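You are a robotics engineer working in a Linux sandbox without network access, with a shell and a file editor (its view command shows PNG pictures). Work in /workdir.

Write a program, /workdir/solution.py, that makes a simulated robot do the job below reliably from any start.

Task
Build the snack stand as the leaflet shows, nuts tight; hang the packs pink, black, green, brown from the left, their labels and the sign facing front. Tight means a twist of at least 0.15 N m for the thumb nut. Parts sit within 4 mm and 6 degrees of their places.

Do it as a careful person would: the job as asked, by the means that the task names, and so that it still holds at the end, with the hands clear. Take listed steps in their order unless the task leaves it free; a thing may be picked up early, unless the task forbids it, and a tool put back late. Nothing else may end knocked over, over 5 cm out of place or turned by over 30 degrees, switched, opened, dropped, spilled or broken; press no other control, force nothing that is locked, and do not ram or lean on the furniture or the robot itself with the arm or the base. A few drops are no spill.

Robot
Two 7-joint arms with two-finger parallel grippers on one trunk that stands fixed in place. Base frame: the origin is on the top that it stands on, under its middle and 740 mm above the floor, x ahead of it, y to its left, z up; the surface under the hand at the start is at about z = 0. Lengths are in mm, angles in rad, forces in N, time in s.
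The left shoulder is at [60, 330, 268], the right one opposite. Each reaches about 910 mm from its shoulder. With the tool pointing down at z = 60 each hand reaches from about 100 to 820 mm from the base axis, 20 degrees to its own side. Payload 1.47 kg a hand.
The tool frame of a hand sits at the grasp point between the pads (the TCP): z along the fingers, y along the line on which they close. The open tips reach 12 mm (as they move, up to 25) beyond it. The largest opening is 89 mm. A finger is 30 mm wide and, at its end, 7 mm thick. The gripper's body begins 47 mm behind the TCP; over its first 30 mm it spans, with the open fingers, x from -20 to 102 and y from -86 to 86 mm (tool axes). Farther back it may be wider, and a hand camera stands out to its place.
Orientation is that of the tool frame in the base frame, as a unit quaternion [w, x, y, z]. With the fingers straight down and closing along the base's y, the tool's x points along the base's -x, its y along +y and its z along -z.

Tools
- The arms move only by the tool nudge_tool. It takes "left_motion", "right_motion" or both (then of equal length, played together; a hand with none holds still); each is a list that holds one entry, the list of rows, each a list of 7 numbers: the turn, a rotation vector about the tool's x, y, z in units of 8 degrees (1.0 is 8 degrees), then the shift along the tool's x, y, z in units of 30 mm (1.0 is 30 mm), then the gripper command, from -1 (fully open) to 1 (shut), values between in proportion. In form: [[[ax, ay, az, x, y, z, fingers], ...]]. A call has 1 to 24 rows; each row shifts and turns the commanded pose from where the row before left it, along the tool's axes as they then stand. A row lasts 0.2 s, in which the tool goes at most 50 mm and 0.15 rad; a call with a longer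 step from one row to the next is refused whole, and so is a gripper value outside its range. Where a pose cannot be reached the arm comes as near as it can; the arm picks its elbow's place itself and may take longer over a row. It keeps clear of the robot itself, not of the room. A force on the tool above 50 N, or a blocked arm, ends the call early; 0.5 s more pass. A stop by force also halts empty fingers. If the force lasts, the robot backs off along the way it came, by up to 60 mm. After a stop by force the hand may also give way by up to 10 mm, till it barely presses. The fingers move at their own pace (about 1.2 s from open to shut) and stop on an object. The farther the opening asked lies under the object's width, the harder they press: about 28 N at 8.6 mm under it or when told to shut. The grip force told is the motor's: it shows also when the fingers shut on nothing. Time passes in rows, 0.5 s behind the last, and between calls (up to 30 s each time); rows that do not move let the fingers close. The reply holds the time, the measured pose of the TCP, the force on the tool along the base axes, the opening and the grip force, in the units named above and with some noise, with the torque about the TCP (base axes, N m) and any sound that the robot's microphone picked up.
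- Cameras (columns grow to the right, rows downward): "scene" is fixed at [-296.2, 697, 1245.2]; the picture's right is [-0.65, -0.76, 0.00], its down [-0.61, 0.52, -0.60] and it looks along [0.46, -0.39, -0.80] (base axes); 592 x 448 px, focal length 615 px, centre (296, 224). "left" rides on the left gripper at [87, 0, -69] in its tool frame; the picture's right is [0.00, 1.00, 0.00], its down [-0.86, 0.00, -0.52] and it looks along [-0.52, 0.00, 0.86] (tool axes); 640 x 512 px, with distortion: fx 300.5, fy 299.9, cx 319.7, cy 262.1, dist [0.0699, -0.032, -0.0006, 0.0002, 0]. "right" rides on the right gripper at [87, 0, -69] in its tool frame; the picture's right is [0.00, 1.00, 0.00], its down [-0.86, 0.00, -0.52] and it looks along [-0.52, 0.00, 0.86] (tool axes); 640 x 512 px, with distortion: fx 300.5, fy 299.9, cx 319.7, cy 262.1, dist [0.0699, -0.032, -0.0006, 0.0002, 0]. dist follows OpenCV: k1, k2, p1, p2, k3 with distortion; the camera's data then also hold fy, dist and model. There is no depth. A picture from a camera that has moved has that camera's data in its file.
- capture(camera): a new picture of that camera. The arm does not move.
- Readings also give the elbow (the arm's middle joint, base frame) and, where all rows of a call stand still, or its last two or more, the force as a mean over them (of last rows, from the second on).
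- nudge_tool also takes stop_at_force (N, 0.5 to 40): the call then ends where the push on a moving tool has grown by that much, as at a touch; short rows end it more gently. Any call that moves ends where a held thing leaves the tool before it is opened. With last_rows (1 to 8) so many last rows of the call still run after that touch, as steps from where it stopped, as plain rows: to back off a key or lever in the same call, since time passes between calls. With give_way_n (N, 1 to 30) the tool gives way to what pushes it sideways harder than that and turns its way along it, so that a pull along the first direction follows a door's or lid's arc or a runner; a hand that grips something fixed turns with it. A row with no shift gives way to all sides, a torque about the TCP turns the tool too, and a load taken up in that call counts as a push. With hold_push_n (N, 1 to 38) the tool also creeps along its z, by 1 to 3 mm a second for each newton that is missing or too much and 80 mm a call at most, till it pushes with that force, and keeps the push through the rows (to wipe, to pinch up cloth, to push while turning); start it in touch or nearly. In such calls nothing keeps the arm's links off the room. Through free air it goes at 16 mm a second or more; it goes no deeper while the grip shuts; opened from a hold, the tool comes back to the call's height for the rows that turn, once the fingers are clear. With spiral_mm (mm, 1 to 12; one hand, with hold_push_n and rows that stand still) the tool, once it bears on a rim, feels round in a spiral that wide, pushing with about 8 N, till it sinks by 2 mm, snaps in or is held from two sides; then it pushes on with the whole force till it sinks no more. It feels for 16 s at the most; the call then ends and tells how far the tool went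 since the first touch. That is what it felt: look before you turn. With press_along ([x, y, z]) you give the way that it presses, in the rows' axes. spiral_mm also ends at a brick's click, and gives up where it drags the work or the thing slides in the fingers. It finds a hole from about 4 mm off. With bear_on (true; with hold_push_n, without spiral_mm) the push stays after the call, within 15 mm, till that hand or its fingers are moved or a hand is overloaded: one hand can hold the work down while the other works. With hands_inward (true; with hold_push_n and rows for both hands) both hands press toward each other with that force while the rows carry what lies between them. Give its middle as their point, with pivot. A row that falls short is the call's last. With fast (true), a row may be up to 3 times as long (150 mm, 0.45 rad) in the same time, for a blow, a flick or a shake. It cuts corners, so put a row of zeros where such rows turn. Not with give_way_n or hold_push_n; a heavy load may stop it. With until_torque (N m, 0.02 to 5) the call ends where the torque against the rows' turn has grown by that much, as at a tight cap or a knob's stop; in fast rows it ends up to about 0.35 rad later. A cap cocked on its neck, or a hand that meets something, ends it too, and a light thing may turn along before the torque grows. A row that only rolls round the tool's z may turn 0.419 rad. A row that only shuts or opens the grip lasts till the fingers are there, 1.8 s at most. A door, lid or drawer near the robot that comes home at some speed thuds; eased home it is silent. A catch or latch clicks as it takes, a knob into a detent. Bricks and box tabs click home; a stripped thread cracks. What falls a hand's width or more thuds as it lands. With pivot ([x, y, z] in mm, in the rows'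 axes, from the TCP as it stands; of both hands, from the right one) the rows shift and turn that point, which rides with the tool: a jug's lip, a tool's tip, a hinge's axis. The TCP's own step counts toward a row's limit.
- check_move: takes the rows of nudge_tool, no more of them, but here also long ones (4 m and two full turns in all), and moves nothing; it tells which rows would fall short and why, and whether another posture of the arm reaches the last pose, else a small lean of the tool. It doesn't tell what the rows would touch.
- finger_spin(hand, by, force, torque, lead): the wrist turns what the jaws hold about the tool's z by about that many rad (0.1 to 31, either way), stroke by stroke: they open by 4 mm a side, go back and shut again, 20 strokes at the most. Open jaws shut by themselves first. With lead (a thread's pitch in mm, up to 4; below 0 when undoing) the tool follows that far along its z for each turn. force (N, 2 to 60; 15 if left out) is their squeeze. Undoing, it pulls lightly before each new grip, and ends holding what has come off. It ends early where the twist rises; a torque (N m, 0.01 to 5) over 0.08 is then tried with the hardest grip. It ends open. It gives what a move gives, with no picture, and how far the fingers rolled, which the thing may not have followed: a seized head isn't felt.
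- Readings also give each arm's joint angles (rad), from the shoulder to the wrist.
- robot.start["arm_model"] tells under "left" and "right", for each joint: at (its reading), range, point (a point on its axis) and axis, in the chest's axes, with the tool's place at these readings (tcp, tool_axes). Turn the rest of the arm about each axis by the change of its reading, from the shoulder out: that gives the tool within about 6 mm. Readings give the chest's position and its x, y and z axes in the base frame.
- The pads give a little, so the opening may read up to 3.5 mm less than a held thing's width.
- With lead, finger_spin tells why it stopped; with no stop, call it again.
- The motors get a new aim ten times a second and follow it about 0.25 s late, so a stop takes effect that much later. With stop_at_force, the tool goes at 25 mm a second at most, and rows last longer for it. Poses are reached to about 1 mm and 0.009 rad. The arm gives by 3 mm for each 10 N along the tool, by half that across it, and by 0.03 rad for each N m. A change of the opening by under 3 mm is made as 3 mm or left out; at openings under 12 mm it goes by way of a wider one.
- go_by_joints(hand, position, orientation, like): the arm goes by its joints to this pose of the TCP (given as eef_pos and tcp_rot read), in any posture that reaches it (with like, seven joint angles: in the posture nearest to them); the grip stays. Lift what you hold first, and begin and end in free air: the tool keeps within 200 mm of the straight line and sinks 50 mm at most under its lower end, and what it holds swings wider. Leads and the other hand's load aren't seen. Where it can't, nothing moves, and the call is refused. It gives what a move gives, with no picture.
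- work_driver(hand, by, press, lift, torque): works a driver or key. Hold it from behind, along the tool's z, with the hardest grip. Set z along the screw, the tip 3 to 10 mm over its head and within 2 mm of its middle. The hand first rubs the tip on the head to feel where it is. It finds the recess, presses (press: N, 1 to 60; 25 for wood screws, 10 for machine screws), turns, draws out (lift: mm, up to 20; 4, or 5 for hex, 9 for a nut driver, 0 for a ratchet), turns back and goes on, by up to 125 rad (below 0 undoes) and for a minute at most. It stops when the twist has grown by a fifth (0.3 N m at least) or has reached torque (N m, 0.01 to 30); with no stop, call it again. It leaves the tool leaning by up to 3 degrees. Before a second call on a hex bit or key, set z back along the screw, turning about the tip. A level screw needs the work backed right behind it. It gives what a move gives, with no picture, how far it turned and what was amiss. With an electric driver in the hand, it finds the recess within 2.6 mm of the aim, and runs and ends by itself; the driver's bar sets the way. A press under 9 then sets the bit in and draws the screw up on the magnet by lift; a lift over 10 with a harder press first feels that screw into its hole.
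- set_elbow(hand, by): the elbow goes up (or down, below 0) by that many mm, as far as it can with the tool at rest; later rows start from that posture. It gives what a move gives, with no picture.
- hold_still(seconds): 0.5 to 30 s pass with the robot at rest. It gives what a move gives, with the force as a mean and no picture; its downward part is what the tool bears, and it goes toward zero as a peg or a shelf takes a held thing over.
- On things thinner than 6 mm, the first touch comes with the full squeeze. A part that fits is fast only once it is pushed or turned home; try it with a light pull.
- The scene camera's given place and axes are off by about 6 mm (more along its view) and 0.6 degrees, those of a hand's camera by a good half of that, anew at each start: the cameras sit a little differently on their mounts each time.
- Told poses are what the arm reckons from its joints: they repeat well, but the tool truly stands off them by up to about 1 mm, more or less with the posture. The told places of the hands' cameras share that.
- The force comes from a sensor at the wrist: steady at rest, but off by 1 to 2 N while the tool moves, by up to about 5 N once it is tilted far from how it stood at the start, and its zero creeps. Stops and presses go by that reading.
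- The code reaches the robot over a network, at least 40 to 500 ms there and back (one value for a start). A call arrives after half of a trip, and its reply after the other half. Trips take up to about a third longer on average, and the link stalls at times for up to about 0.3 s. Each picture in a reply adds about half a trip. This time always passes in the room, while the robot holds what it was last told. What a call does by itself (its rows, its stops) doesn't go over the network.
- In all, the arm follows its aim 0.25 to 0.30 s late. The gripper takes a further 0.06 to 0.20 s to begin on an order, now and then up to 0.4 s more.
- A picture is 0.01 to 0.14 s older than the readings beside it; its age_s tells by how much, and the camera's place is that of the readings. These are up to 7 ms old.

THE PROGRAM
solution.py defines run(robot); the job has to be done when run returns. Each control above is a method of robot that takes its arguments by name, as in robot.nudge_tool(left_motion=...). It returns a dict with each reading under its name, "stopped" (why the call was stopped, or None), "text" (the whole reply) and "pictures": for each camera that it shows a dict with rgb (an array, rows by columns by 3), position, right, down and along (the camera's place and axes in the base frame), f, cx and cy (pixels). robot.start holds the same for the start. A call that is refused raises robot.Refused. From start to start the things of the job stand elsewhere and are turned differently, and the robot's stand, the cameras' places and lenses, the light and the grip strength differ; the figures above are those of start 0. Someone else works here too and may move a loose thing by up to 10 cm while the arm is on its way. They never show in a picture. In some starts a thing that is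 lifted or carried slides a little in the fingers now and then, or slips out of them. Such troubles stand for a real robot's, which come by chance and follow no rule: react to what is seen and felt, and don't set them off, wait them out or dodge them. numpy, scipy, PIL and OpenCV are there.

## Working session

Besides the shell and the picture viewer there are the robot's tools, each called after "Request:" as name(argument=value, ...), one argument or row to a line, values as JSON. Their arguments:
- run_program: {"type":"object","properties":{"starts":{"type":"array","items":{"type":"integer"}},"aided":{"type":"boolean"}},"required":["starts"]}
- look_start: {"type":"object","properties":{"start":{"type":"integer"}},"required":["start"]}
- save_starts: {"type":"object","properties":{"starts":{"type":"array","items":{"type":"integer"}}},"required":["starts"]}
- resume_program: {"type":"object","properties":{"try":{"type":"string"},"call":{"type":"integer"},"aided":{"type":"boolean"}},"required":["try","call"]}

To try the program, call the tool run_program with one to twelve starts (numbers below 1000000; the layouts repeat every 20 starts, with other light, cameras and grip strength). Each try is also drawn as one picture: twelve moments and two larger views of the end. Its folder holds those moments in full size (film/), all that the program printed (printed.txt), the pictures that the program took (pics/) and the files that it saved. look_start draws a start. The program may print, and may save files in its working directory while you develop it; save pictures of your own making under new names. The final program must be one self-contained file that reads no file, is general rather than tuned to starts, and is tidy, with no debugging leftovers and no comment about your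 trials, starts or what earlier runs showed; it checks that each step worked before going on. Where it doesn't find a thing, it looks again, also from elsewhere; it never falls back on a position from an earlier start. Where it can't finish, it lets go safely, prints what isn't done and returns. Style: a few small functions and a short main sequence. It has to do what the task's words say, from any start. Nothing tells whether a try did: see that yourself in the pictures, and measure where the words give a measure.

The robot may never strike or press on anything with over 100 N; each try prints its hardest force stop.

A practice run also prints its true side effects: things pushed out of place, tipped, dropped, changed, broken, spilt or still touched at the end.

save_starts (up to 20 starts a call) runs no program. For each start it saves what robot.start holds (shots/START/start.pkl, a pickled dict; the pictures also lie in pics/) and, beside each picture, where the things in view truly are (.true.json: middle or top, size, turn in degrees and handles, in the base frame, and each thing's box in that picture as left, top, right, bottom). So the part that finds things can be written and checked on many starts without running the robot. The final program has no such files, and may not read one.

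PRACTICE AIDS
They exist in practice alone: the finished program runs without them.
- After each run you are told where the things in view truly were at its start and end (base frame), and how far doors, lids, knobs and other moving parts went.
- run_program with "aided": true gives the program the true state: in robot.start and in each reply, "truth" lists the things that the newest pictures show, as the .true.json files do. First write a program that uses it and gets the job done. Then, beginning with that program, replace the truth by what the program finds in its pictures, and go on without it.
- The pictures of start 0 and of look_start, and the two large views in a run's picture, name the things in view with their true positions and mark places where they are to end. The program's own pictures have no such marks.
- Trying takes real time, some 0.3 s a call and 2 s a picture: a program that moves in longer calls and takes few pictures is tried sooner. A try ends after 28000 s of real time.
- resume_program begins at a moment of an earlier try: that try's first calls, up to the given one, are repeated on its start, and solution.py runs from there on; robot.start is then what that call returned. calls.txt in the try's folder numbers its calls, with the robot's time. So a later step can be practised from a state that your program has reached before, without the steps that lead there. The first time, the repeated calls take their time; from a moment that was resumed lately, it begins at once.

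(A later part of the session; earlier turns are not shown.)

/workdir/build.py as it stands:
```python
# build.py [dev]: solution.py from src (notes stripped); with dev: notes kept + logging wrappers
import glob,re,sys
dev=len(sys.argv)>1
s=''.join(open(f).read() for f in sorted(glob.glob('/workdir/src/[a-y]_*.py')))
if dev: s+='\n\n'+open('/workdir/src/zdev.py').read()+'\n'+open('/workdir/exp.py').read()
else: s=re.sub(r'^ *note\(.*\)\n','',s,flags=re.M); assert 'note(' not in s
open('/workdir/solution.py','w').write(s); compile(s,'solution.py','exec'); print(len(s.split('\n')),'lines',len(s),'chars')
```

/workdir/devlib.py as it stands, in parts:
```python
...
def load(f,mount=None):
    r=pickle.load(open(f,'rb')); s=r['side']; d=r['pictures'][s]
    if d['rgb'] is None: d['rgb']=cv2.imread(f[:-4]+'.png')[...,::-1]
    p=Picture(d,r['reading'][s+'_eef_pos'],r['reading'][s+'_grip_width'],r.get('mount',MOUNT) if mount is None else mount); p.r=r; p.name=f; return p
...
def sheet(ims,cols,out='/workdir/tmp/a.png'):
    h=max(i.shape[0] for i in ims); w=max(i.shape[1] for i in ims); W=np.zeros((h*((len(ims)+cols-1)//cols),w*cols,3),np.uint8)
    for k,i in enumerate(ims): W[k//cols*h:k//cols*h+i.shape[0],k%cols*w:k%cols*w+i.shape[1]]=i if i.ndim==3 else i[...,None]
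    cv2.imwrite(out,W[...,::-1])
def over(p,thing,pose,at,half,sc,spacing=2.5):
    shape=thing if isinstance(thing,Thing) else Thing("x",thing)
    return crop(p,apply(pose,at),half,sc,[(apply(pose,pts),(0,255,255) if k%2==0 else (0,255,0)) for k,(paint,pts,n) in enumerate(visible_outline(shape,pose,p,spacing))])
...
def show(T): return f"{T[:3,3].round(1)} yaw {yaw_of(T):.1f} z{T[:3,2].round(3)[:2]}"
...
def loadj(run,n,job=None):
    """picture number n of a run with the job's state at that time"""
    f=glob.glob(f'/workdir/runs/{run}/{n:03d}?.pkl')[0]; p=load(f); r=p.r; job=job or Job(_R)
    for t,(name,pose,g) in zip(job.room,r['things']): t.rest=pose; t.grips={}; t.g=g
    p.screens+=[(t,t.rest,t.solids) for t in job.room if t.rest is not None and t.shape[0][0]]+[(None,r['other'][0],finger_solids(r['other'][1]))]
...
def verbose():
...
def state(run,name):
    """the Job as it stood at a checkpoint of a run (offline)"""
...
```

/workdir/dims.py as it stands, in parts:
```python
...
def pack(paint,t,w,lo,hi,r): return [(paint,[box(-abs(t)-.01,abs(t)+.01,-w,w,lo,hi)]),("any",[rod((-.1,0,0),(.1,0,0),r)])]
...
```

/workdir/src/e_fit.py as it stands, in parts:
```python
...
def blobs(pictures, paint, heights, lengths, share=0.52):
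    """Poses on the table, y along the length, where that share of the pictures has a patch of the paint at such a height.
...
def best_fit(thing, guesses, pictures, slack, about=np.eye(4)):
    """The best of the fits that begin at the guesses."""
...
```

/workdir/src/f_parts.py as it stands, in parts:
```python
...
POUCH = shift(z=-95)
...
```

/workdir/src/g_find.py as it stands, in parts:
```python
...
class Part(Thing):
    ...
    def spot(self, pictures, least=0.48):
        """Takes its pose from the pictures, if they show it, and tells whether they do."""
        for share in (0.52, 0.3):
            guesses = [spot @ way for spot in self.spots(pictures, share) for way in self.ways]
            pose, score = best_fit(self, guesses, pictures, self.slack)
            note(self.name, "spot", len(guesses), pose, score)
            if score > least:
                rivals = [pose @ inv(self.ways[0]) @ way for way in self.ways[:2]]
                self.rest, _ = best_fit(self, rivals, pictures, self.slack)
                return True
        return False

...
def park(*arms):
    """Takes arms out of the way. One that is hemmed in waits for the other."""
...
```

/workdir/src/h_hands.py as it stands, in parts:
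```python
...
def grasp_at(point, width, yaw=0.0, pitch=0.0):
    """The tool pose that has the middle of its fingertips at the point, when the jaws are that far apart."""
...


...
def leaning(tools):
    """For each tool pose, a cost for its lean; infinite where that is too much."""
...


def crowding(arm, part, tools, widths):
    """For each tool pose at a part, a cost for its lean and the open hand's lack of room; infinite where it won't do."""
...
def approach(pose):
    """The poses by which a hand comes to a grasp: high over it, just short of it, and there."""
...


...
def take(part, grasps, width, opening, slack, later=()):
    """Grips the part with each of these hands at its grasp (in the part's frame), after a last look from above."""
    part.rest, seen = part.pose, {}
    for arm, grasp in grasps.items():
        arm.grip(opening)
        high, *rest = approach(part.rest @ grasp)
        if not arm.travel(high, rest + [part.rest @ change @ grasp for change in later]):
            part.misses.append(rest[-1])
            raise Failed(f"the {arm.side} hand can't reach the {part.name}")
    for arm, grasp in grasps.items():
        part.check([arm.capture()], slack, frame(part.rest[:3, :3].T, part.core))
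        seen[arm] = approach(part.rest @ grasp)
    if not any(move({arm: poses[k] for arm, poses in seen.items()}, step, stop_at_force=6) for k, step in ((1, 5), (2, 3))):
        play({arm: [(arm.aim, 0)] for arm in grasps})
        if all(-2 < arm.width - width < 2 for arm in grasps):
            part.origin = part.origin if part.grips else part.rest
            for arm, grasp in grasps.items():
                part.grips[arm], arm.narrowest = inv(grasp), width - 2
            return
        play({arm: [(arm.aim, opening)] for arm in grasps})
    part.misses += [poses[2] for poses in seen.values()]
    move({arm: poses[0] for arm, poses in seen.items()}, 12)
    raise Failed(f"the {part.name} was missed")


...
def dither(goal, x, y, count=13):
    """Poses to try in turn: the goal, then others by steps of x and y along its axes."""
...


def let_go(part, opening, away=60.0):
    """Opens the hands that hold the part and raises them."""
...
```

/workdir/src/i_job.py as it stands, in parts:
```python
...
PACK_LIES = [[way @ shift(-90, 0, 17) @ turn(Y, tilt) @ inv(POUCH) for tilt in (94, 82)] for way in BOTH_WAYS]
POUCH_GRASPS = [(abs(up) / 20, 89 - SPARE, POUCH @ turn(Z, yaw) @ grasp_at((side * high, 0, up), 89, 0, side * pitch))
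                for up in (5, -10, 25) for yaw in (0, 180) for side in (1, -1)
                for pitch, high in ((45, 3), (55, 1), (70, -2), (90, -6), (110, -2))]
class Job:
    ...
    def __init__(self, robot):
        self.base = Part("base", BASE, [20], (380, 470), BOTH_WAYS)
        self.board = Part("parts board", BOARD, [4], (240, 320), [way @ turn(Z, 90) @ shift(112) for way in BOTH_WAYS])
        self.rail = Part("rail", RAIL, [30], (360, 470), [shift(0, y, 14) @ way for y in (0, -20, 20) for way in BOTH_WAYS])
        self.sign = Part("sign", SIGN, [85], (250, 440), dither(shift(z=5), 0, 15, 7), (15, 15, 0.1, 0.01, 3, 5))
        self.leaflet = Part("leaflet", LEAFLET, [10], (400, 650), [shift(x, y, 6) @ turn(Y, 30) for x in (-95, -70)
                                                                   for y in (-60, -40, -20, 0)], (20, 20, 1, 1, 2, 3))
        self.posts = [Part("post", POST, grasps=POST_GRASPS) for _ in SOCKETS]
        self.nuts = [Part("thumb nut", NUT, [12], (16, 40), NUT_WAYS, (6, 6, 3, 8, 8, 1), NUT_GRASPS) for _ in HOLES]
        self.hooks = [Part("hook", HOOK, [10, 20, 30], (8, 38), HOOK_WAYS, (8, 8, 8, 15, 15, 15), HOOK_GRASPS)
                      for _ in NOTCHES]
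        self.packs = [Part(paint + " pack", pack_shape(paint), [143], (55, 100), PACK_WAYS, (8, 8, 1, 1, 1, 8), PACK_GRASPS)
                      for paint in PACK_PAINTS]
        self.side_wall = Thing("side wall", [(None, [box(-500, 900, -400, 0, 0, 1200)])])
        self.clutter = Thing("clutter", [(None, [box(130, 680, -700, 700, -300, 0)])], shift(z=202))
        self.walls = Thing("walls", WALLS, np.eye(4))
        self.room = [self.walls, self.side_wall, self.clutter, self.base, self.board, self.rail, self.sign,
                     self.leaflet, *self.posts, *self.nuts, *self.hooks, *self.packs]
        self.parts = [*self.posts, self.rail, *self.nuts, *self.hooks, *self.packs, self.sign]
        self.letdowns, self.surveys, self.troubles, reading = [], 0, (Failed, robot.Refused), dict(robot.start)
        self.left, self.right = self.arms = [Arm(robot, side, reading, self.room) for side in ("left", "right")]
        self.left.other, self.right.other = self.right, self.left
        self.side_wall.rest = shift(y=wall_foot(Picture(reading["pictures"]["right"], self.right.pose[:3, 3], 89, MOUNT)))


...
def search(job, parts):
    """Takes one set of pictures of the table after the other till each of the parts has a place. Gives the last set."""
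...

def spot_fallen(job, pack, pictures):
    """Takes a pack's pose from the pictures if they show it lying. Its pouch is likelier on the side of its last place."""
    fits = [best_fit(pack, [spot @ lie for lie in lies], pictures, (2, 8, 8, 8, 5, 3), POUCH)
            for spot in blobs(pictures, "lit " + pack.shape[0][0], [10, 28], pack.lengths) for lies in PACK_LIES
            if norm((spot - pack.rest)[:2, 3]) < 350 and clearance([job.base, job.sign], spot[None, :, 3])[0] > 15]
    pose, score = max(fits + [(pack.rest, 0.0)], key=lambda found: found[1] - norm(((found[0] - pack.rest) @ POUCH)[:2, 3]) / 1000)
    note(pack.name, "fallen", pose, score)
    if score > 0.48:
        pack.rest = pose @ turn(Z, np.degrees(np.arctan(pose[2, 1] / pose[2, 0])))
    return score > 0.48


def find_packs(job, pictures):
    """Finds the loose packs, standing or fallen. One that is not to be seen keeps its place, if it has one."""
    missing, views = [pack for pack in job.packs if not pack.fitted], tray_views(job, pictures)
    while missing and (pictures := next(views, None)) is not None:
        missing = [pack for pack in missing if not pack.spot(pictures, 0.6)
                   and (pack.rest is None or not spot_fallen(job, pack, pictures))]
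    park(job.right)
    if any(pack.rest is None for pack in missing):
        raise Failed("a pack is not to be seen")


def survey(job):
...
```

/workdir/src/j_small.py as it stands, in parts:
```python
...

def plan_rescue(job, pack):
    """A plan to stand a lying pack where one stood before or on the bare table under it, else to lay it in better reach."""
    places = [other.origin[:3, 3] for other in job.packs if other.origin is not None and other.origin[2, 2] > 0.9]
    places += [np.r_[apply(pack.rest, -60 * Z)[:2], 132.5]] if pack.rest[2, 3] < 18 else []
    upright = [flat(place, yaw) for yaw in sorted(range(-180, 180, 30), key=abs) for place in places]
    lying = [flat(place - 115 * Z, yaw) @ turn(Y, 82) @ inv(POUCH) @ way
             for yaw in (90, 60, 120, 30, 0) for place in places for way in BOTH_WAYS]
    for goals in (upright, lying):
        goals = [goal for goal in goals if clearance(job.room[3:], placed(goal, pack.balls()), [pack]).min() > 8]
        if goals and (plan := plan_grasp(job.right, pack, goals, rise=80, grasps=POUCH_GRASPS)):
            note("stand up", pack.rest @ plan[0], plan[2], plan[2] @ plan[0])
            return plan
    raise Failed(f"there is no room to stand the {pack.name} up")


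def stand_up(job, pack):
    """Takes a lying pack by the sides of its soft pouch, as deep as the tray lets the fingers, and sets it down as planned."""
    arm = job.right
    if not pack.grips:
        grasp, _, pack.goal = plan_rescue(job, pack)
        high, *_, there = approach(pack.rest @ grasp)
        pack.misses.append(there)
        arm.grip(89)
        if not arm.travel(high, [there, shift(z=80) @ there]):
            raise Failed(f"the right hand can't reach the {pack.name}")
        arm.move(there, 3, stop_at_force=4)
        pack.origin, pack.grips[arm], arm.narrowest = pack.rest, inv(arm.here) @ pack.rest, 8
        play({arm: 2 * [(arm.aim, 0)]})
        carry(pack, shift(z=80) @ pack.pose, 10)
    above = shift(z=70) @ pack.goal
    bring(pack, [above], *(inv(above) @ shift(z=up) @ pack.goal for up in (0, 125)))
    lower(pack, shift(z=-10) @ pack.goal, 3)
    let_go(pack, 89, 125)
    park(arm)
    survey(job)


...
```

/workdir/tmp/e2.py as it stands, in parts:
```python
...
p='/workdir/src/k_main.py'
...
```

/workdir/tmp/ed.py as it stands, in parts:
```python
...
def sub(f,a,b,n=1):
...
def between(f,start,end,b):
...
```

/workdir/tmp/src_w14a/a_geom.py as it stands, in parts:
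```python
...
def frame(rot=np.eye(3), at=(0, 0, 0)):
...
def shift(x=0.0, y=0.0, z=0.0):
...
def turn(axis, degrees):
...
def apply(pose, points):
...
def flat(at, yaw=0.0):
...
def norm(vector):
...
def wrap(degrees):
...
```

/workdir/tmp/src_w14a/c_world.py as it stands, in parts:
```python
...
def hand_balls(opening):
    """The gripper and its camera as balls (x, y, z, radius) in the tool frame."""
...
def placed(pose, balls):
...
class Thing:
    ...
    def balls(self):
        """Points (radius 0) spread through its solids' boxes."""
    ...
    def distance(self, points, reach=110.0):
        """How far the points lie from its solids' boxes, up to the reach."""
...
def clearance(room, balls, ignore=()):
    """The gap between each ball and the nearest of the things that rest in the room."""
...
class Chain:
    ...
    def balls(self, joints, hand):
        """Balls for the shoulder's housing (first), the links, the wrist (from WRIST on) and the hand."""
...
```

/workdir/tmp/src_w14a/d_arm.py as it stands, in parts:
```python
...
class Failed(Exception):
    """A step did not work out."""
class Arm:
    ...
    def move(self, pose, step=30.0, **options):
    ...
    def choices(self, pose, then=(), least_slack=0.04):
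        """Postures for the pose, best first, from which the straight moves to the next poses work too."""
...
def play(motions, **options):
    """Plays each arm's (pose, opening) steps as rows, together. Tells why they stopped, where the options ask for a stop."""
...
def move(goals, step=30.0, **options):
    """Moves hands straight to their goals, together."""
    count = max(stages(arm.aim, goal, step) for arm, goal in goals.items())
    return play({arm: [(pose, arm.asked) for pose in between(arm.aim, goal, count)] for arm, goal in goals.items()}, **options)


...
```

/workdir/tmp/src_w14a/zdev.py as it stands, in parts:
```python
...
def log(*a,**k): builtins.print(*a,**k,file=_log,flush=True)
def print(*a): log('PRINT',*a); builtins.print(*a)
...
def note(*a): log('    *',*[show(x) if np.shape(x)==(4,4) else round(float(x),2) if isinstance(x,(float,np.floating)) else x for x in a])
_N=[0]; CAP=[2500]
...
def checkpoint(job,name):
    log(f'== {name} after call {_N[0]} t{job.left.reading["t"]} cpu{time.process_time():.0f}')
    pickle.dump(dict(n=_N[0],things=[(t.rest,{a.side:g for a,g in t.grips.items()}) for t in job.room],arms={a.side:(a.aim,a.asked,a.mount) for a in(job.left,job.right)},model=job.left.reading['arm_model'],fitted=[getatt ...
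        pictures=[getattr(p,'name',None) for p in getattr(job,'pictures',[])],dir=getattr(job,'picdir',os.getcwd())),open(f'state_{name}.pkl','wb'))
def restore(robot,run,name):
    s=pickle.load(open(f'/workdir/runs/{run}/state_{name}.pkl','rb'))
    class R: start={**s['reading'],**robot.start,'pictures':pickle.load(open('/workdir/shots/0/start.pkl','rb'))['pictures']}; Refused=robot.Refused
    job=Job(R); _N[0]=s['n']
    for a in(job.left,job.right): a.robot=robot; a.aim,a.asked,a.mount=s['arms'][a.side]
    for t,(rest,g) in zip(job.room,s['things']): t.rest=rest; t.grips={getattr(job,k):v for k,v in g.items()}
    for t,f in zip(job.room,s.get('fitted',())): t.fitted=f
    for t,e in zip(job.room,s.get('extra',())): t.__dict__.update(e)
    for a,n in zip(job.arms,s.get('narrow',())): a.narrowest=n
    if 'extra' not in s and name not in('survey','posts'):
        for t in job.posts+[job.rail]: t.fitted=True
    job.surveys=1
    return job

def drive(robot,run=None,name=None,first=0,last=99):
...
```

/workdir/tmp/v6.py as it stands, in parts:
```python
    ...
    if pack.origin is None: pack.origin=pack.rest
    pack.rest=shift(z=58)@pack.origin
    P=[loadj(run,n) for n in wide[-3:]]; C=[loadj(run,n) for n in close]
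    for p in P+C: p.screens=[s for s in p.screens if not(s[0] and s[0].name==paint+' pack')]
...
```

View /workdir/runs/050_start112/film.png

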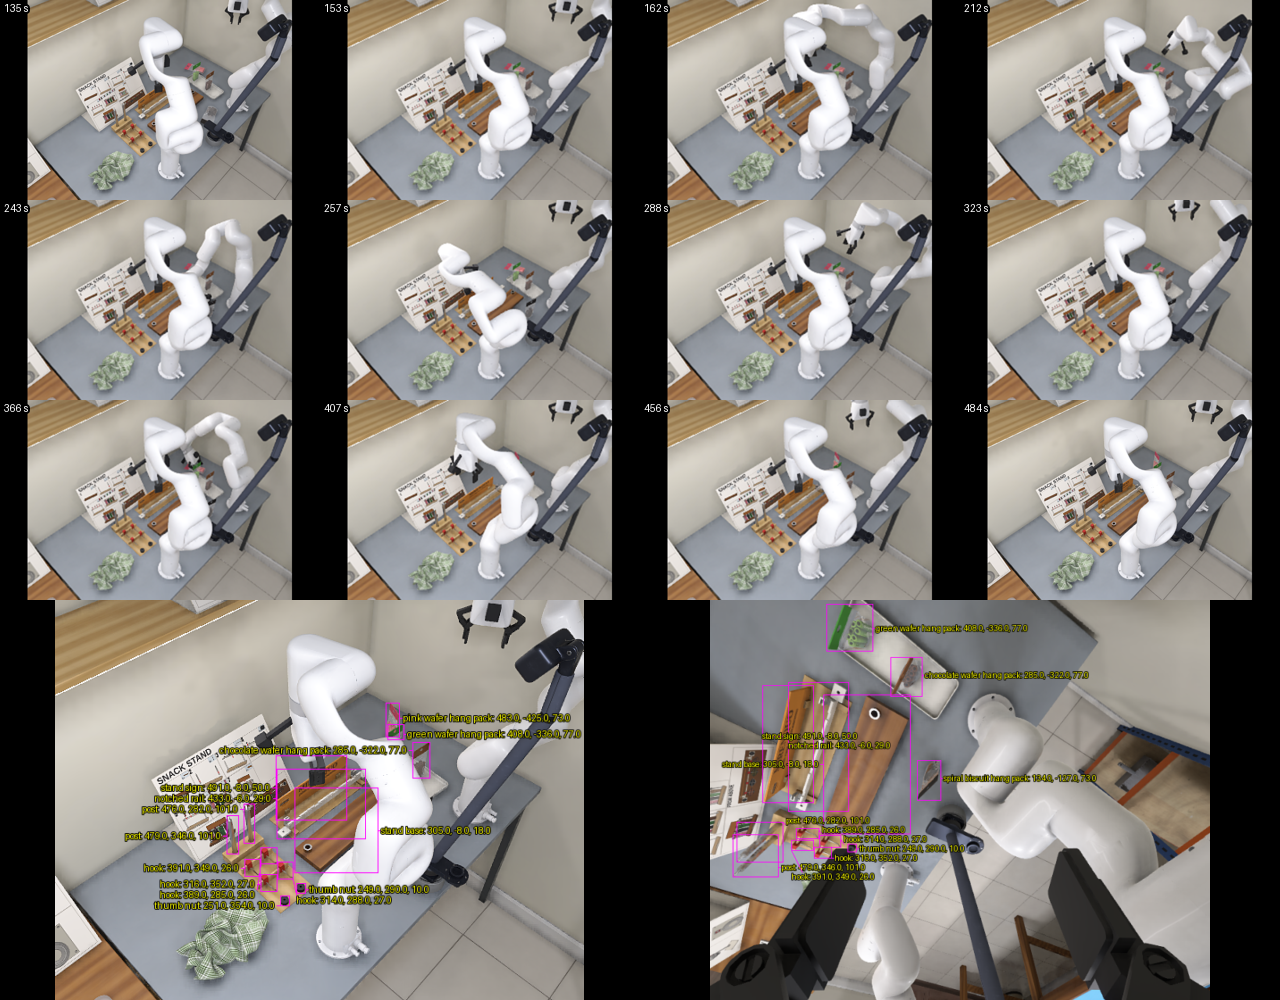

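```bash
cd /workdir && sed -n 52,125p runs/050_start112/log.txt | grep -E "picture|nudge" | cut -c1-200; cat > tmp/w2.py <<'E'
from devlib import *
import re
verbose()
run='050_start112'
L=open(f'/workdir/runs/{run}/log.txt').read().split('\n')
groups=[];cur=[]
for l in L:
    m=re.search(r'#(\d+) picture \d+r',l)
    if m: cur.append(int(m.group(1)))
    if 'black pack spot' in l and cur: groups.append(cur); cur=[]
print(groups)
ims=[]
for g in groups[1:]:
    P=[loadj(run,n) for n in (g[-2:] if len(g)==5 else g[-3:])]
    job=P[0].job; pack=job.packs[1]
    prior=flat((135.7,-127.4,123.4))
    for sl in (pack.slack,(8,8,5,1,1,8)):
        pose,score=best_fit(pack,[prior,flat((135.7,-127.4,132.5))],P,sl); print(g,show(pose),score)
    ims+=[over(p,pack,pose,(0,0,0),60,3) for p in P]
sheet(ims,5)
E
./py tmp/w2.py
```

```text
  #92 r nudge1 t219.1 p[ 160.3 -330.1  599.7] y119.7 z[0.004 0.002] w88.3/0 F[-0.3  0.2  0.5] M[-0.02 -0.06  0.  ]    
  #95 r nudge24 t227.7 p[ 144.2 -148.6   26.8] y-68.6 z[ 0.203 -0.525] w88.3/0 F[-0.4  0.   0.7] M[ 0.08 -0.01  0.  ]  {'stop_at_force': 4}  
  #96 r nudge2 t229.3 p[ 143.9 -147.6   28.6] y-68.4 z[ 0.203 -0.524] w51.2/16 F[-1.2  1.3  5.4] M[ 0.04  0.03 -0.02]    
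  #97 r nudge8 t231.5 p[ 143.8 -147.8  107.9] y-68.6 z[ 0.205 -0.526] w43.3/21 F[-0.5  0.1  0.2] M[ 0.04 -0.03  0.  ]    
  #101 r nudge24 t242.7 p[ 146.4 -127.3   41.1] y0.0 z[-0.818  0.   ] w42.8/21 F[-0.2  0.   1. ] M[-0.05 -0.12 -0.06]  {'stop_at_force': 3} stopped in row 24 (right hand): the force on the tool change
  #102 r nudge1 t244.3 p[ 146.2 -127.4   41. ] y0.0 z[-0.818  0.   ] w88.8/0 F[-0.4  0.3  0.5] M[-0.07 -0.08 -0.03]    
  #103 r nudge11 t247.2 p[ 145.8 -127.7  166.4] y-0.2 z[-0.817  0.001] w88.8/0 F[-0.1 -0.2  0.6] M[-0.03 -0.06 -0.08]    
  #105 l nudge1 t253.1 p[160.3 330.2 600.5] y-120.3 z[-0.     0.004] w88.8/0 F[ 0.   0.  -0.1] M[ 0.02  0.02 -0.01]    
  #107 picture 107l
  #109 picture 109l
  #111 picture 111l
  #113 r nudge1 t268.2 p[ 160.1 -329.7  599.8] y120.1 z[ 0.002 -0.004] w88.8/0 F[-0.3  0.1  0.7] M[ 0.   -0.05  0.  ]    
  #119 picture 119r
  #121 picture 121r
  #123 picture 123r
  #131 picture 131r
  #133 picture 133r
  #134 r nudge1 t337.7 p[ 339.3 -330.7  316.5] y0.0 z[0.403 0.   ] w88.8/0 F[-0.3  0.5  0.7] M[-0.05  0.   -0.03]    
  #136 picture 136r
  #138 picture 138r
  #140 picture 140r
[[76, 78, 80, 88, 90], [119, 121, 123, 131, 133], [136, 138, 140], [174, 176, 178, 184, 186], [189, 191, 193]]
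[119, 121, 123, 131, 133] [ 134.8 -129.6  132.6] yaw -4.1 z[ 0. -0.] 0.6243328330849277
[119, 121, 123, 131, 133] [ 136.3 -130.2  133.3] yaw -4.1 z[ 0. -0.] 0.6270416002001306
[136, 138, 140] [ 135.2 -127.8  132.6] yaw -11.1 z[ 0.01 -0.  ] 0.7352408668964311
[136, 138, 140] [ 135.8 -128.   133.4] yaw -11.1 z[ 0.01 -0.  ] 0.734903671279283
[174, 176, 178, 184, 186] [ 115.4 -121.3  124.1] yaw -6.4 z[0.   0.01] 0.477507194793225
[174, 176, 178, 184, 186] [ 133.3 -129.8  133. ] yaw -2.9 z[-0.    0.01] 0.475452707377846
[189, 191, 193] [ 135.1 -128.   132.5] yaw -11.0 z[0.01 0.  ] 0.7163268800138674
[189, 191, 193] [ 131.  -126.7  126.3] yaw -10.9 z[0.01 0.  ] 0.7179234998576397
```

```bash
cd /workdir && cat tmp/ed.py && cat > tmp/e1.py <<'E'
from ed import *
sub('g_find',"""            guesses = [spot @ way for spot in self.spots(pictures, share) for way in self.ways]
""","""            guesses = [spot @ way for spot in self.spots(pictures, share) for way in self.ways]
            guesses += [] if self.rest is None else [self.rest]
""")
between('i_job','def spot_fallen','def find_packs','''def spot_fallen(job, pack, pictures):
    """Takes a pack's pose from the pictures if they show it lying. Its pouch is likelier on the side of its last place."""
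    def merit(found):
        return found[1] - norm(((found[0] - pack.rest) @ POUCH)[:2, 3]) / 1000

    spots = [spot for spot in blobs(pictures, "lit " + pack.shape[0][0], [10, 28], pack.lengths)
             if norm((spot - pack.rest)[:2, 3]) < 350 and min(other.distance(spot[:3, 3]) for other in (job.base, job.sign)) > 16]
    fits = [best_fit(pack, [spot @ lie for lie in lies], pictures, (2, 8, 8, 8, 5, 3), POUCH) for spot in spots for lies in PACK_LIES]
    pose, score = max(fits + [(pack.rest, 0.0)], key=merit)
    note(pack.name, "fallen", pose, score)
    if score > 0.48:
        pack.rest = pose @ turn(Z, np.degrees(np.arctan(pose[2, 1] / pose[2, 0])))
    return score > 0.48


''')
sub('j_small',"""    let_go(pack, 89, 125)
    park(arm)
""","""    let_go(pack, 89, 125)
    pack.rest = pack.goal
    park(arm)
""")
E
PYTHONPATH=tmp python tmp/e1.py; grep -n "def spot_fallen" -A18 src/i_job.py; awk 'length>125{print FILENAME": "FNR": "length}' src/[a-k]_*.py
```

```text
import sys
def sub(f,a,b,n=1):
    p='/workdir/src/'+f+('' if f.endswith('.py') else '.py'); s=open(p).read()
    assert s.count(a)>=1,(f,a[:60]); assert n==0 or s.count(a)==n,(f,a[:60],s.count(a))
    open(p,'w').write(s.replace(a,b))
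def between(f,start,end,b):
    p='/workdir/src/'+f+('' if f.endswith('.py') else '.py'); s=open(p).read(); i=s.index(start); j=s.index(end,i) if end else len(s)
    open(p,'w').write(s[:i]+b+s[j:])
87:def spot_fallen(job, pack, pictures):
88-    """Takes a pack's pose from the pictures if they show it lying. Its pouch is likelier on the side of its last place."""
89-    def merit(found):
90-        return found[1] - norm(((found[0] - pack.rest) @ POUCH)[:2, 3]) / 1000
91-
92-    spots = [spot for spot in blobs(pictures, "lit " + pack.shape[0][0], [10, 28], pack.lengths)
93-             if norm((spot - pack.rest)[:2, 3]) < 350 and min(other.distance(spot[:3, 3]) for other in (job.base, job.sign)) > 16]
94-    fits = [best_fit(pack, [spot @ lie for lie in lies], pictures, (2, 8, 8, 8, 5, 3), POUCH) for spot in spots for lies in PACK_LIES]
95-    pose, score = max(fits + [(pack.rest, 0.0)], key=merit)
96-    note(pack.name, "fallen", pose, score)
97-    if score > 0.48:
98-        pack.rest = pose @ turn(Z, np.degrees(np.arctan(pose[2, 1] / pose[2, 0])))
99-    return score > 0.48
100-
101-
102-def find_packs(job, pictures):
103-    """Finds the loose packs, standing or fallen. One that is not to be seen keeps its place, if it has one."""
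104-    missing, views = [pack for pack in job.packs if not pack.fitted], tray_views(job, pictures)
105-    while missing and (pictures := next(views, None)) is not None:
src/d_arm.py: 229: 127
src/h_hands.py: 113: 126
src/i_job.py: 6: 128
src/i_job.py: 93: 130
src/i_job.py: 94: 134
src/i_job.py: 114: 126
src/j_small.py: 121: 127
src/j_small.py: 230: 127
```

```bash
cd /workdir && cat > tmp/e1.py <<'E'
from ed import *
between('i_job','    spots = [spot for spot in blobs(pictures, "lit "','    pose, score = max(fits','''    spots = [spot for spot in blobs(pictures, "lit " + pack.shape[0][0], [10, 28], pack.lengths)
             if norm((spot - pack.rest)[:2, 3]) < 350 and all(job_part.distance(spot[:3, 3]) > 16 for job_part in alike)]
    fits = [best_fit(pack, [spot @ lie for lie in lies], pictures, (2, 8, 8, 8, 5, 3), POUCH)
            for spot in spots for lies in PACK_LIES]
''')
sub('i_job',"all(job_part.distance(spot[:3, 3]) > 16 for job_part in alike)]","all(part.distance(spot[:3, 3]) > 16 for part in (job.base, job.sign))]")
sub('i_job',"""    spots = [spot for spot in blobs(pictures, "lit " + pack.shape[0][0], [10, 28], pack.lengths)
             if norm((spot - pack.rest)[:2, 3]) < 350 and all(part.distance(spot[:3, 3]) > 16 for part in (job.base, job.sign))]
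""","""    spots = [spot for spot in blobs(pictures, "lit " + pack.shape[0][0], [10, 28], pack.lengths)
             if norm((spot - pack.rest)[:2, 3]) < 350
             and all(part.distance(spot[:3, 3]) > 16 for part in (job.base, job.sign))]
""")
sub('d_arm',"""    return play({arm: [(pose, arm.asked) for pose in between(arm.aim, goal, count)] for arm, goal in goals.items()}, **options)
""","""    motions = {arm: [(pose, arm.asked) for pose in between(arm.aim, goal, count)] for arm, goal in goals.items()}
    return play(motions, **options)
""")
sub('h_hands',"""    if not any(move({arm: poses[k] for arm, poses in seen.items()}, step, stop_at_force=6) for k, step in ((1, 5), (2, 3))):""","""    if not any(move({arm: poses[k] for arm, poses in seen.items()}, step, stop_at_force=6) for k, step in ((1, 5), (2, 3))):""")
E
PYTHONPATH=tmp python tmp/e1.py; for x in h_hands.py:113 i_job.py:6 j_small.py:121 j_small.py:230; do sed -n ${x#*:}p src/${x%:*}; done;  awk 'length>125{print FILENAME": "FNR": "$0}' src/[a-k]_*.py
```

```text
    """Takes a part in one hand through free air to the first of the goals that works; the moves after it are in its frame."""
POST_GRASPS = [(abs(wrap(yaw)) / 200, 16.0, grasp_at((0, 0, 143), 16, yaw, pitch) @ shift(z=-back)) for yaw in range(0, 360, 30)
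    """Sets a nut on the stud in a hole of the rail, down to where the thread begins. One that sinks past it is upside down."""
    """Takes a lying pack by the sides of its soft pouch, as deep as the tray lets the fingers, and sets it down as planned."""
src/h_hands.py: 113:     """Takes a part in one hand through free air to the first of the goals that works; the moves after it are in its frame."""
src/i_job.py: 6: POST_GRASPS = [(abs(wrap(yaw)) / 200, 16.0, grasp_at((0, 0, 143), 16, yaw, pitch) @ shift(z=-back)) for yaw in range(0, 360, 30)
src/i_job.py: 116:     """Finds the parts on the table. What is already built goes with the base, and what has two like faces keeps its front."""
src/j_small.py: 121:     """Sets a nut on the stud in a hole of the rail, down to where the thread begins. One that sinks past it is upside down."""
src/j_small.py: 230:     """Takes a lying pack by the sides of its soft pouch, as deep as the tray lets the fingers, and sets it down as planned."""
```

```bash
cd /workdir && cat > tmp/e1.py <<'E'
from ed import *
sub('h_hands',"Takes a part in one hand through free air to the first of the goals that works; the moves after it are in its frame.","Takes a part in one hand through free air to the first goal that works; the moves after it are in its frame.")
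sub('i_job',"""POST_GRASPS = [(abs(wrap(yaw)) / 200, 16.0, grasp_at((0, 0, 143), 16, yaw, pitch) @ shift(z=-back)) for yaw in range(0, 360, 30)
               for pitch, back in ((0, 0), (-15, 0), (15, 0), (-30, 0), (-45, 0), (-45, 5))]""","""POST_GRASPS = [(abs(wrap(yaw)) / 200, 16.0, grasp_at((0, 0, 143), 16, yaw, pitch) @ shift(z=-back))
               for yaw in range(0, 360, 30) for pitch, back in ((0, 0), (-15, 0), (15, 0), (-30, 0), (-45, 0), (-45, 5))]""")
sub('i_job',"Finds the parts on the table. What is already built goes with the base, and what has two like faces keeps its front.","Finds the parts on the table. What is built goes with the base, and what has two like faces keeps its front.")
sub('j_small',"Sets a nut on the stud in a hole of the rail, down to where the thread begins. One that sinks past it is upside down.","Sets a nut on the stud in a hole of the rail, down to the thread. One that sinks past that is upside down.")
sub('j_small',"Takes a lying pack by the sides of its soft pouch, as deep as the tray lets the fingers, and sets it down as planned.","Takes a lying pack by the sides of its soft pouch, as deep as the fingers get, and sets it down as planned.")
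E
PYTHONPATH=tmp python tmp/e1.py; awk 'length>125{print FILENAME": "FNR": "$0}' src/[a-k]_*.py; python build.py dev
```

```text
1876 lines 97240 chars
```

Request:
resume_program(
  try="042_start102",
  call=55,
)

```text
start 102: the program ran to its end; ended at 217 s after 24 calls; force stops 0; side effects: none; picture: runs/051_start102/film.png
truly, at the start (base frame, mm): stand base middle [281.0, -133.0, 18.0], turned -88.0 degrees; post middle [462.0, 207.0, 101.0], turned -90.0 degrees; post middle [462.0, 143.0, 101.0], turned -90.0 degrees; notched rail middle [414.0, -183.0, 29.0], turned -95.0 degrees; stand sign middle [472.0, -188.0, 50.0], turned -95.0 degrees; hook middle [415.0, 250.0, 16.0], turned -86.0 degrees; pink wafer hang pack middle [350.0, -496.0, 77.0], turned -88.0 degrees; hook middle [300.0, 143.0, 26.0], turned -90.0 degrees; spiral biscuit hang pack middle [226.0, -500.0, 77.0], turned -88.0 degrees; hook middle [375.0, 142.0, 26.0], turned -89.0 degrees; green wafer hang pack middle [412.0, -494.0, 77.0], turned -88.0 degrees; hook middle [502.0, 127.0, 16.0], turned 158.0 degrees; chocolate wafer hang pack middle [289.0, -498.0, 77.0], turned -88.0 degrees; thumb nut middle [294.0, 180.0, 10.0], turned -90.0 degrees; thumb nut middle [235.0, 143.0, 10.0], turned -90.0 degrees; pouch tray middle [319.0, -497.0, 9.0], turned -88.0 degrees
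truly, at the end (base frame, mm): stand base middle [281.0, -133.0, 18.0], turned -88.0 degrees; post middle [462.0, 207.0, 101.0], turned -90.0 degrees; post middle [462.0, 143.0, 101.0], turned -90.0 degrees; notched rail middle [414.0, -183.0, 29.0], turned -95.0 degrees; stand sign middle [472.0, -188.0, 50.0], turned -95.0 degrees; hook middle [415.0, 250.0, 16.0], turned -86.0 degrees; pink wafer hang pack middle [350.0, -496.0, 77.0], turned -88.0 degrees; hook middle [300.0, 143.0, 26.0], turned -90.0 degrees; spiral biscuit hang pack middle [226.0, -500.0, 77.0], turned -88.0 degrees; hook middle [375.0, 142.0, 26.0], turned -89.0 degrees; green wafer hang pack middle [476.0, -610.0, 13.0], turned -17.0 degrees; hook middle [502.0, 127.0, 16.0], turned 158.0 degrees; chocolate wafer hang pack middle [285.0, -500.0, 77.0], turned -87.0 degrees; thumb nut middle [294.0, 180.0, 10.0], turned -90.0 degrees; thumb nut middle [235.0, 143.0, 10.0], turned -90.0 degrees
green pack there is no room to stand the green pack up
```

```bash
cd /workdir && grep -nE "restored|fallen|pack spot|stand up|PRINT|^-- " runs/051_start102/log.txt | cut -c1-200; cat > tmp/w3.py <<'E'
from devlib import *
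verbose()
run='051_start102'
job=state(run,'end'); s=pickle.load(open(f'/workdir/runs/{run}/state_end.pkl','rb'))
for t,e in zip(job.room,s['extra']): t.__dict__.update(e)
pack=job.packs[2]; print(show(pack.rest),job.side_wall.rest[1,3],[None if p.origin is None else show(p.origin) for p in job.packs])
costs,widths,grasps=map(np.array,zip(*POUCH_GRASPS))
tools=pack.rest@grasps
c=crowding(job.right,pack,tools,widths)
for t,k in zip(tools,c):
    if np.isfinite(leaning(t[None])[0]):
        h,*r=approach(t)
        print(show(t),k,clearance([x for x in job.room if x is not pack and x.name!='clutter'],placed(t,hand_balls(89))).min().round(1),len(job.right.choices(h,r+[shift(z=80)@t],0.06)))
E
./py tmp/w3.py
```

```text
1:restored 042_start102
36:    * pink pack spot 8 [ 350.7 -496.1  137.2] y1.6 z[-0.002  0.001] 0.79
37:    * black pack spot 8 [ 226.2 -499.6  135.9] y1.6 z[-0.007  0.002] 0.9
38:    * green pack spot 1 [ 413.4 -493.7  194.2] y1.7 z[-0.003  0.007] 0.0
39:    * green pack spot 1 [ 413.4 -493.7  194.2] y1.7 z[-0.003  0.007] 0.0
40:    * green pack fallen [ 441.  -660.2   21.2] y-152.6 z[-0.296 -0.954] 0.73
41:    * brown pack spot 22 [ 284.8 -500.3  135.9] y2.9 z[0.019 0.01 ] 0.86
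43:-- pack green pack [ 441.  -660.2   21.2] y72.8 z[-0.296 -0.954]
44:PRINT green pack there is no room to stand the green pack up
[ 441.  -660.2   21.2] yaw 72.8 z[-0.3  -0.95] -723.0 [None, None, '[ 413.5 -493.7  136.2] yaw 1.7 z[-0.    0.01]', '[ 288.6 -497.6  136.4] yaw 2.2 z[0.01 0.01]']
[ 465.3 -581.9   28.9] yaw -107.2 z[0.2  0.64] inf -1.4 0
[ 465.7 -580.4   28.1] yaw -107.2 z[0.16 0.51] 2.8062560669159997 4.5 0
[ 466.5 -577.8   26.4] yaw -107.2 z[0.09 0.28] 1.445588444260541 10.5 12
[ 467.7 -574.1   23. ] yaw -107.2 z[-0.01 -0.04] 0.22107822240610728 10.4 14
[ 468.9 -570.    26.1] yaw -107.2 z[-0.11 -0.37] 1.8877448890727857 9.2 17
[ 465.3 -581.9   28.9] yaw 72.8 z[0.2  0.64] inf -1.4 0
[ 465.7 -580.4   28.1] yaw 72.8 z[0.16 0.51] 2.6955884442605416 9.9 0
[ 466.5 -577.8   26.4] yaw 72.8 z[0.09 0.28] 1.4455884442605427 10.5 20
[ 467.7 -574.1   23. ] yaw 72.8 z[-0.01 -0.04] 0.22107822240610728 10.4 15
[ 468.9 -570.    26.1] yaw 72.8 z[-0.11 -0.37] 1.8877448890727857 9.2 14
[ 469.7 -567.5   28.2] yaw -107.2 z[0.2  0.64] 3.528921777593876 3.6 0
[ 470.2 -566.1   27.4] yaw -107.2 z[0.16 0.51] 2.695588444260544 9.2 0
[ 471.  -563.5   25.7] yaw -107.2 z[0.09 0.28] 1.445588444260541 9.8 14
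[ 472.1 -559.7   22.3] yaw -107.2 z[-0.01 -0.04] 0.22107822240610728 9.7 14
[ 473.4 -555.7   25.4] yaw -107.2 z[-0.11 -0.37] 1.8877448890727857 8.5 15
[ 469.7 -567.5   28.2] yaw 72.8 z[0.2  0.64] 3.528921777593874 9.0 0
[ 470.2 -566.1   27.4] yaw 72.8 z[0.16 0.51] 2.6955884442605416 9.2 0
[ 471.  -563.5   25.7] yaw 72.8 z[0.09 0.28] 1.4455884442605427 9.8 18
[ 472.1 -559.7   22.3] yaw 72.8 z[-0.01 -0.04] 0.22107822240610728 9.7 17
[ 473.4 -555.7   25.4] yaw 72.8 z[-0.11 -0.37] 1.8877448890727857 8.5 14
[ 459.4 -600.9   29.8] yaw -107.2 z[0.2  0.64] inf -20.4 0
[ 459.8 -599.4   29. ] yaw -107.2 z[0.16 0.51] inf -14.6 0
[ 460.6 -596.9   27.4] yaw -107.2 z[0.09 0.28] inf -3.6 0
[ 461.8 -593.1   23.9] yaw -107.2 z[-0.01 -0.04] 0.22107822240610728 11.3 17
[ 463.  -589.1   27. ] yaw -107.2 z[-0.11 -0.37] 1.8877448890727857 10.1 16
[ 459.4 -600.9   29.8] yaw 72.8 z[0.2  0.64] inf -20.4 0
[ 459.8 -599.4   29. ] yaw 72.8 z[0.16 0.51] 11.091091235425742 0.9 0
[ 460.6 -596.9   27.4] yaw 72.8 z[0.09 0.28] 1.4455884442605427 11.5 17
[ 461.8 -593.1   23.9] yaw 72.8 z[-0.01 -0.04] 0.22107822240610728 11.3 16
[ 463.  -589.1   27. ] yaw 72.8 z[-0.11 -0.37] 1.8877448890727857 10.1 12
```

```bash
cd /workdir && cat > tmp/e1.py <<'E'
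from ed import *
between('j_small','def plan_rescue','    upright = ','''def plan_rescue(job, pack):
    """A plan to stand a lying pack in the tray or on the bare table about it, else to lay it there in better reach."""
    around = [spot[:3, 3] for spot in dither(flat(np.r_[apply(pack.rest, -60 * Z)[:2], 132.5]), 70, 70, 13)]
    places = job.slots + [place for place in around if norm(place - job.slots).min() > 95 and place[0] > 150]
''')
sub('i_job',"""        raise Failed("a pack is not to be seen")
""","""        raise Failed("a pack is not to be seen")
    job.slots = job.slots or [pack.rest[:3, 3] for pack in job.packs]
""")
sub('i_job',"""        self.letdowns, self.surveys, self.troubles, reading = [], 0, (Failed, robot.Refused), dict(robot.start)
""","""        self.letdowns, self.slots, self.surveys = [], [], 0
        self.troubles, reading = (Failed, robot.Refused), dict(robot.start)
""")
sub('j_small',"goals = [goal for goal in goals if clearance(job.room[3:], placed(goal, pack.balls()), [pack]).min() > 8]",
 "goals = [goal for goal in goals if clearance(others, placed(goal, pack.balls()), [pack]).min() > 8]")
sub('j_small',"    for goals in (upright, lying):\n","    others = [thing for thing in job.room if thing not in (job.walls, job.clutter)]\n    for goals in (upright, lying):\n")
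s=open('/workdir/src/zdev.py').read()
s=s.replace("    job.surveys=1\n","    job.surveys=1\n    if job.packs[0].rest is not None or job.packs[0].origin is not None: job.slots=s.get('slots') or [(p.rest if p.origin is None else p.origin)[:3,3] for p in job.packs]\n").replace("pickle.dump(dict(n=_N[0],","pickle.dump(dict(n=_N[0],slots=job.slots,")
open('/workdir/src/zdev.py','w').write(s)
s=open('/workdir/tmp/v6.py').read()
s=s.replace("    pack.rest=shift(z=58)@pack.origin\n","    job.slots=[(p.rest if p.origin is None else p.origin)[:3,3] for p in job.packs]\n    pack.rest=shift(z=58)@pack.origin\n")
open('/workdir/tmp/v6.py','w').write(s)
E
PYTHONPATH=tmp python tmp/e1.py; sed -i 's/^costs,widths.*/job.slots=[(p.rest if p.origin is None else p.origin)[:3,3] for p in job.packs]; t0=time.time(); plan_rescue(job,pack); print(time.time()-t0); sys.exit()/' tmp/w3.py; ./py tmp/w3.py; ./py tmp/v6.py
```

```text
[ 441.  -660.2   21.2] yaw 72.8 z[-0.3  -0.95] -723.0 [None, None, '[ 413.5 -493.7  136.2] yaw 1.7 z[-0.    0.01]', '[ 288.6 -497.6  136.4] yaw 2.2 z[0.01 0.01]']
    * stand up [ 467.7 -574.1   23. ] yaw -107.2 z[-0.01 -0.04] [ 458.7 -508.9   30.7] yaw -90.0 z[0.   0.99] [ 458.7 -598.8   24.1] yaw 90.0 z[0.   0.14]
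0.679168701171875
042_start100 black [ 194.1 -448.6   27.9] yaw 96.5 z[-0.   -0.97] wall -579.0
    * black pack fallen [ 192.9 -449.7   24.3] yaw -78.0 z[-0.01 -1.  ] 0.73
    * stand up [ 193.5 -386.    30.7] yaw 89.5 z[0.01 0.52] [ 263.5 -459.8  132.5] yaw 0.0 z[0. 0.] [ 274.2 -459.8   69.3] yaw -0.0 z[-0.82  0.  ]
   ok 1
042_start102 green [ 459.8 -665.5    7.5] yaw -71.1 z[-0.31 -0.95] wall -723.0
    * green pack fallen [ 456.3 -665.    11.2] yaw 99.1 z[-0.31 -0.95] 0.73
    * stand up [ 484.  -580.    22.5] yaw -108.1 z[0.02 0.06] [ 474.8 -514.    30.7] yaw -90.0 z[0.   0.99] [ 474.8 -604.    24.1] yaw 90.0 z[0.   0.14]
   ok 1
042_start103 black [  32.9 -437.8    8.2] yaw -97.6 z[-0.84  0.54] wall -624.0
    * black pack fallen [ 222. -400.  194.] yaw 12.3 z[-0.02  0.  ] 0.0
042_start106 black [ 428.2 -526.4    9.4] yaw -150.6 z[ 0.88 -0.47] wall -573.0
    * black pack fallen [ 426.5 -541.1    1.9] yaw 112.2 z[ 0.95 -0.29] 0.64
    there is no room to stand the black pack up 1
042_start106 green [ 442.1 -492.    10. ] yaw -16.3 z[-0.24 -0.97] wall -573.0
    * green pack fallen [ 442.7 -495.9    5.5] yaw 121.7 z[-0.22 -0.97] 0.82
    * stand up [ 462.5 -409.3   21.2] yaw -102.9 z[0.02 0.11] [ 456.  -343.7   30.7] yaw -90.0 z[0.   0.99] [ 456.  -433.6   24.1] yaw 90.0 z[0.   0.14]
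   ok 1
042_start112 pink [ 521.1 -401.6   14.7] yaw 93.4 z[0.95 0.32] wall -579.0
    * pink pack fallen [ 525.8 -402.7   10.9] yaw 127.9 z[0.95 0.31] 0.78
    * stand up [ 466.6 -422.2   25.5] yaw -161.7 z[-0.59 -0.2 ] [ 468.9 -421.4  132.5] yaw 30.0 z[0. 0.] [ 459.6 -426.8   69.3] yaw -150.0 z[0.71 0.41]
   ok 1
042_start112 black [ 98.1 -70.6   9.9] yaw 73.4 z[-0.34  0.93] wall -579.0
    * black pack fallen [100.2 -73.6  11.9] yaw -124.0 z[-0.31  0.95] 0.62
    * stand up [ 127.  -154.6   25.5] yaw -71.7 z[ 0.12 -0.37] [189.  -36.4  30.7] yaw -90.0 z[0.   0.99] [ 189.  -122.7   27.9] yaw -90.0 z[ 0.   -0.21]
   ok 1
042_start117 black [ 328.1 -516.3    9.6] yaw -97.2 z[ 0.93 -0.36] wall -624.0
    * black pack fallen [ 328.7 -515.8   12.7] yaw -136.2 z[ 0.93 -0.38] 0.67
    * stand up [ 252.2 -484.7   27.2] yaw -22.1 z[-0.56  0.23] [ 343.2 -493.2  132.5] yaw 0.0 z[0. 0.] [ 332.4 -493.2   49.3] yaw -0.0 z[ 0.82 -0.  ]
   ok 1
042_start117 brown [ 239.4 -488.6   31.9] yaw 53.6 z[-0.08 -0.97] wall -624.0
    * brown pack fallen [ 240.4 -485.7   37.7] yaw -98.3 z[-0.04 -0.97] 0.7
    * stand up [ 244.1 -402.4   29.1] yaw -92.6 z[0.02 0.37] [ 243.  -497.4  132.5] yaw 0.0 z[0. 0.] [ 253.7 -497.4   49.3] yaw 180.0 z[-0.82  0.  ]
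   ok 1
041_start260 brown  wall -570.0
    * brown pack fallen [ 295.  -244.6   27.9] yaw 94.1 z[-0.48  0.87] 0.6
    * stand up [ 335.9 -317.8   30.5] yaw 119.2 z[ 0.24 -0.43] [ 326.2 -324.4  136. ] yaw 0.0 z[0. 0.] [ 337.  -324.4   52.8] yaw 180.0 z[-0.82  0.  ]
   ok 2
041_start265 brown  wall -573.0
    * brown pack fallen [ 137.4 -218.6   20.6] yaw 124.1 z[-0.37  0.93] 0.68
    there is no room to stand the brown pack up 1
```

```bash
cd /workdir && python build.py dev
```

```text
1880 lines 97606 chars
```

Request:
resume_program(
  try="042_start102",
  call=55,
)

```text
start 102: the program ran to its end; ended at 485 s after 120 calls; force stops 0; side effects: none; picture: runs/052_start102/film.png
truly, at the start (base frame, mm): stand base middle [281.0, -133.0, 18.0], turned -88.0 degrees; post middle [462.0, 207.0, 101.0], turned -90.0 degrees; post middle [462.0, 143.0, 101.0], turned -90.0 degrees; notched rail middle [414.0, -183.0, 29.0], turned -95.0 degrees; stand sign middle [472.0, -188.0, 50.0], turned -95.0 degrees; hook middle [415.0, 250.0, 16.0], turned -86.0 degrees; pink wafer hang pack middle [350.0, -496.0, 77.0], turned -88.0 degrees; hook middle [300.0, 143.0, 26.0], turned -90.0 degrees; spiral biscuit hang pack middle [226.0, -500.0, 77.0], turned -88.0 degrees; hook middle [375.0, 142.0, 26.0], turned -89.0 degrees; green wafer hang pack middle [412.0, -494.0, 77.0], turned -88.0 degrees; hook middle [502.0, 127.0, 16.0], turned 158.0 degrees; chocolate wafer hang pack middle [289.0, -498.0, 77.0], turned -88.0 degrees; thumb nut middle [294.0, 180.0, 10.0], turned -90.0 degrees; thumb nut middle [235.0, 143.0, 10.0], turned -90.0 degrees; pouch tray middle [319.0, -497.0, 9.0], turned -88.0 degrees
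truly, at the end (base frame, mm): stand base middle [281.0, -133.0, 18.0], turned -88.0 degrees; post middle [462.0, 207.0, 101.0], turned -90.0 degrees; post middle [462.0, 143.0, 101.0], turned -90.0 degrees; notched rail middle [414.0, -183.0, 29.0], turned -95.0 degrees; stand sign middle [472.0, -188.0, 50.0], turned -95.0 degrees; hook middle [415.0, 250.0, 16.0], turned -86.0 degrees; pink wafer hang pack middle [361.0, -500.0, 77.0], turned -88.0 degrees; hook middle [300.0, 143.0, 26.0], turned -90.0 degrees; spiral biscuit hang pack middle [236.0, -505.0, 77.0], turned -87.0 degrees; hook middle [375.0, 142.0, 26.0], turned -89.0 degrees; green wafer hang pack middle [412.0, -489.0, 77.0], turned -88.0 degrees; hook middle [502.0, 127.0, 16.0], turned 158.0 degrees; chocolate wafer hang pack middle [294.0, -504.0, 77.0], turned -86.0 degrees; thumb nut middle [294.0, 180.0, 10.0], turned -90.0 degrees; thumb nut middle [235.0, 143.0, 10.0], turned -90.0 degrees
```

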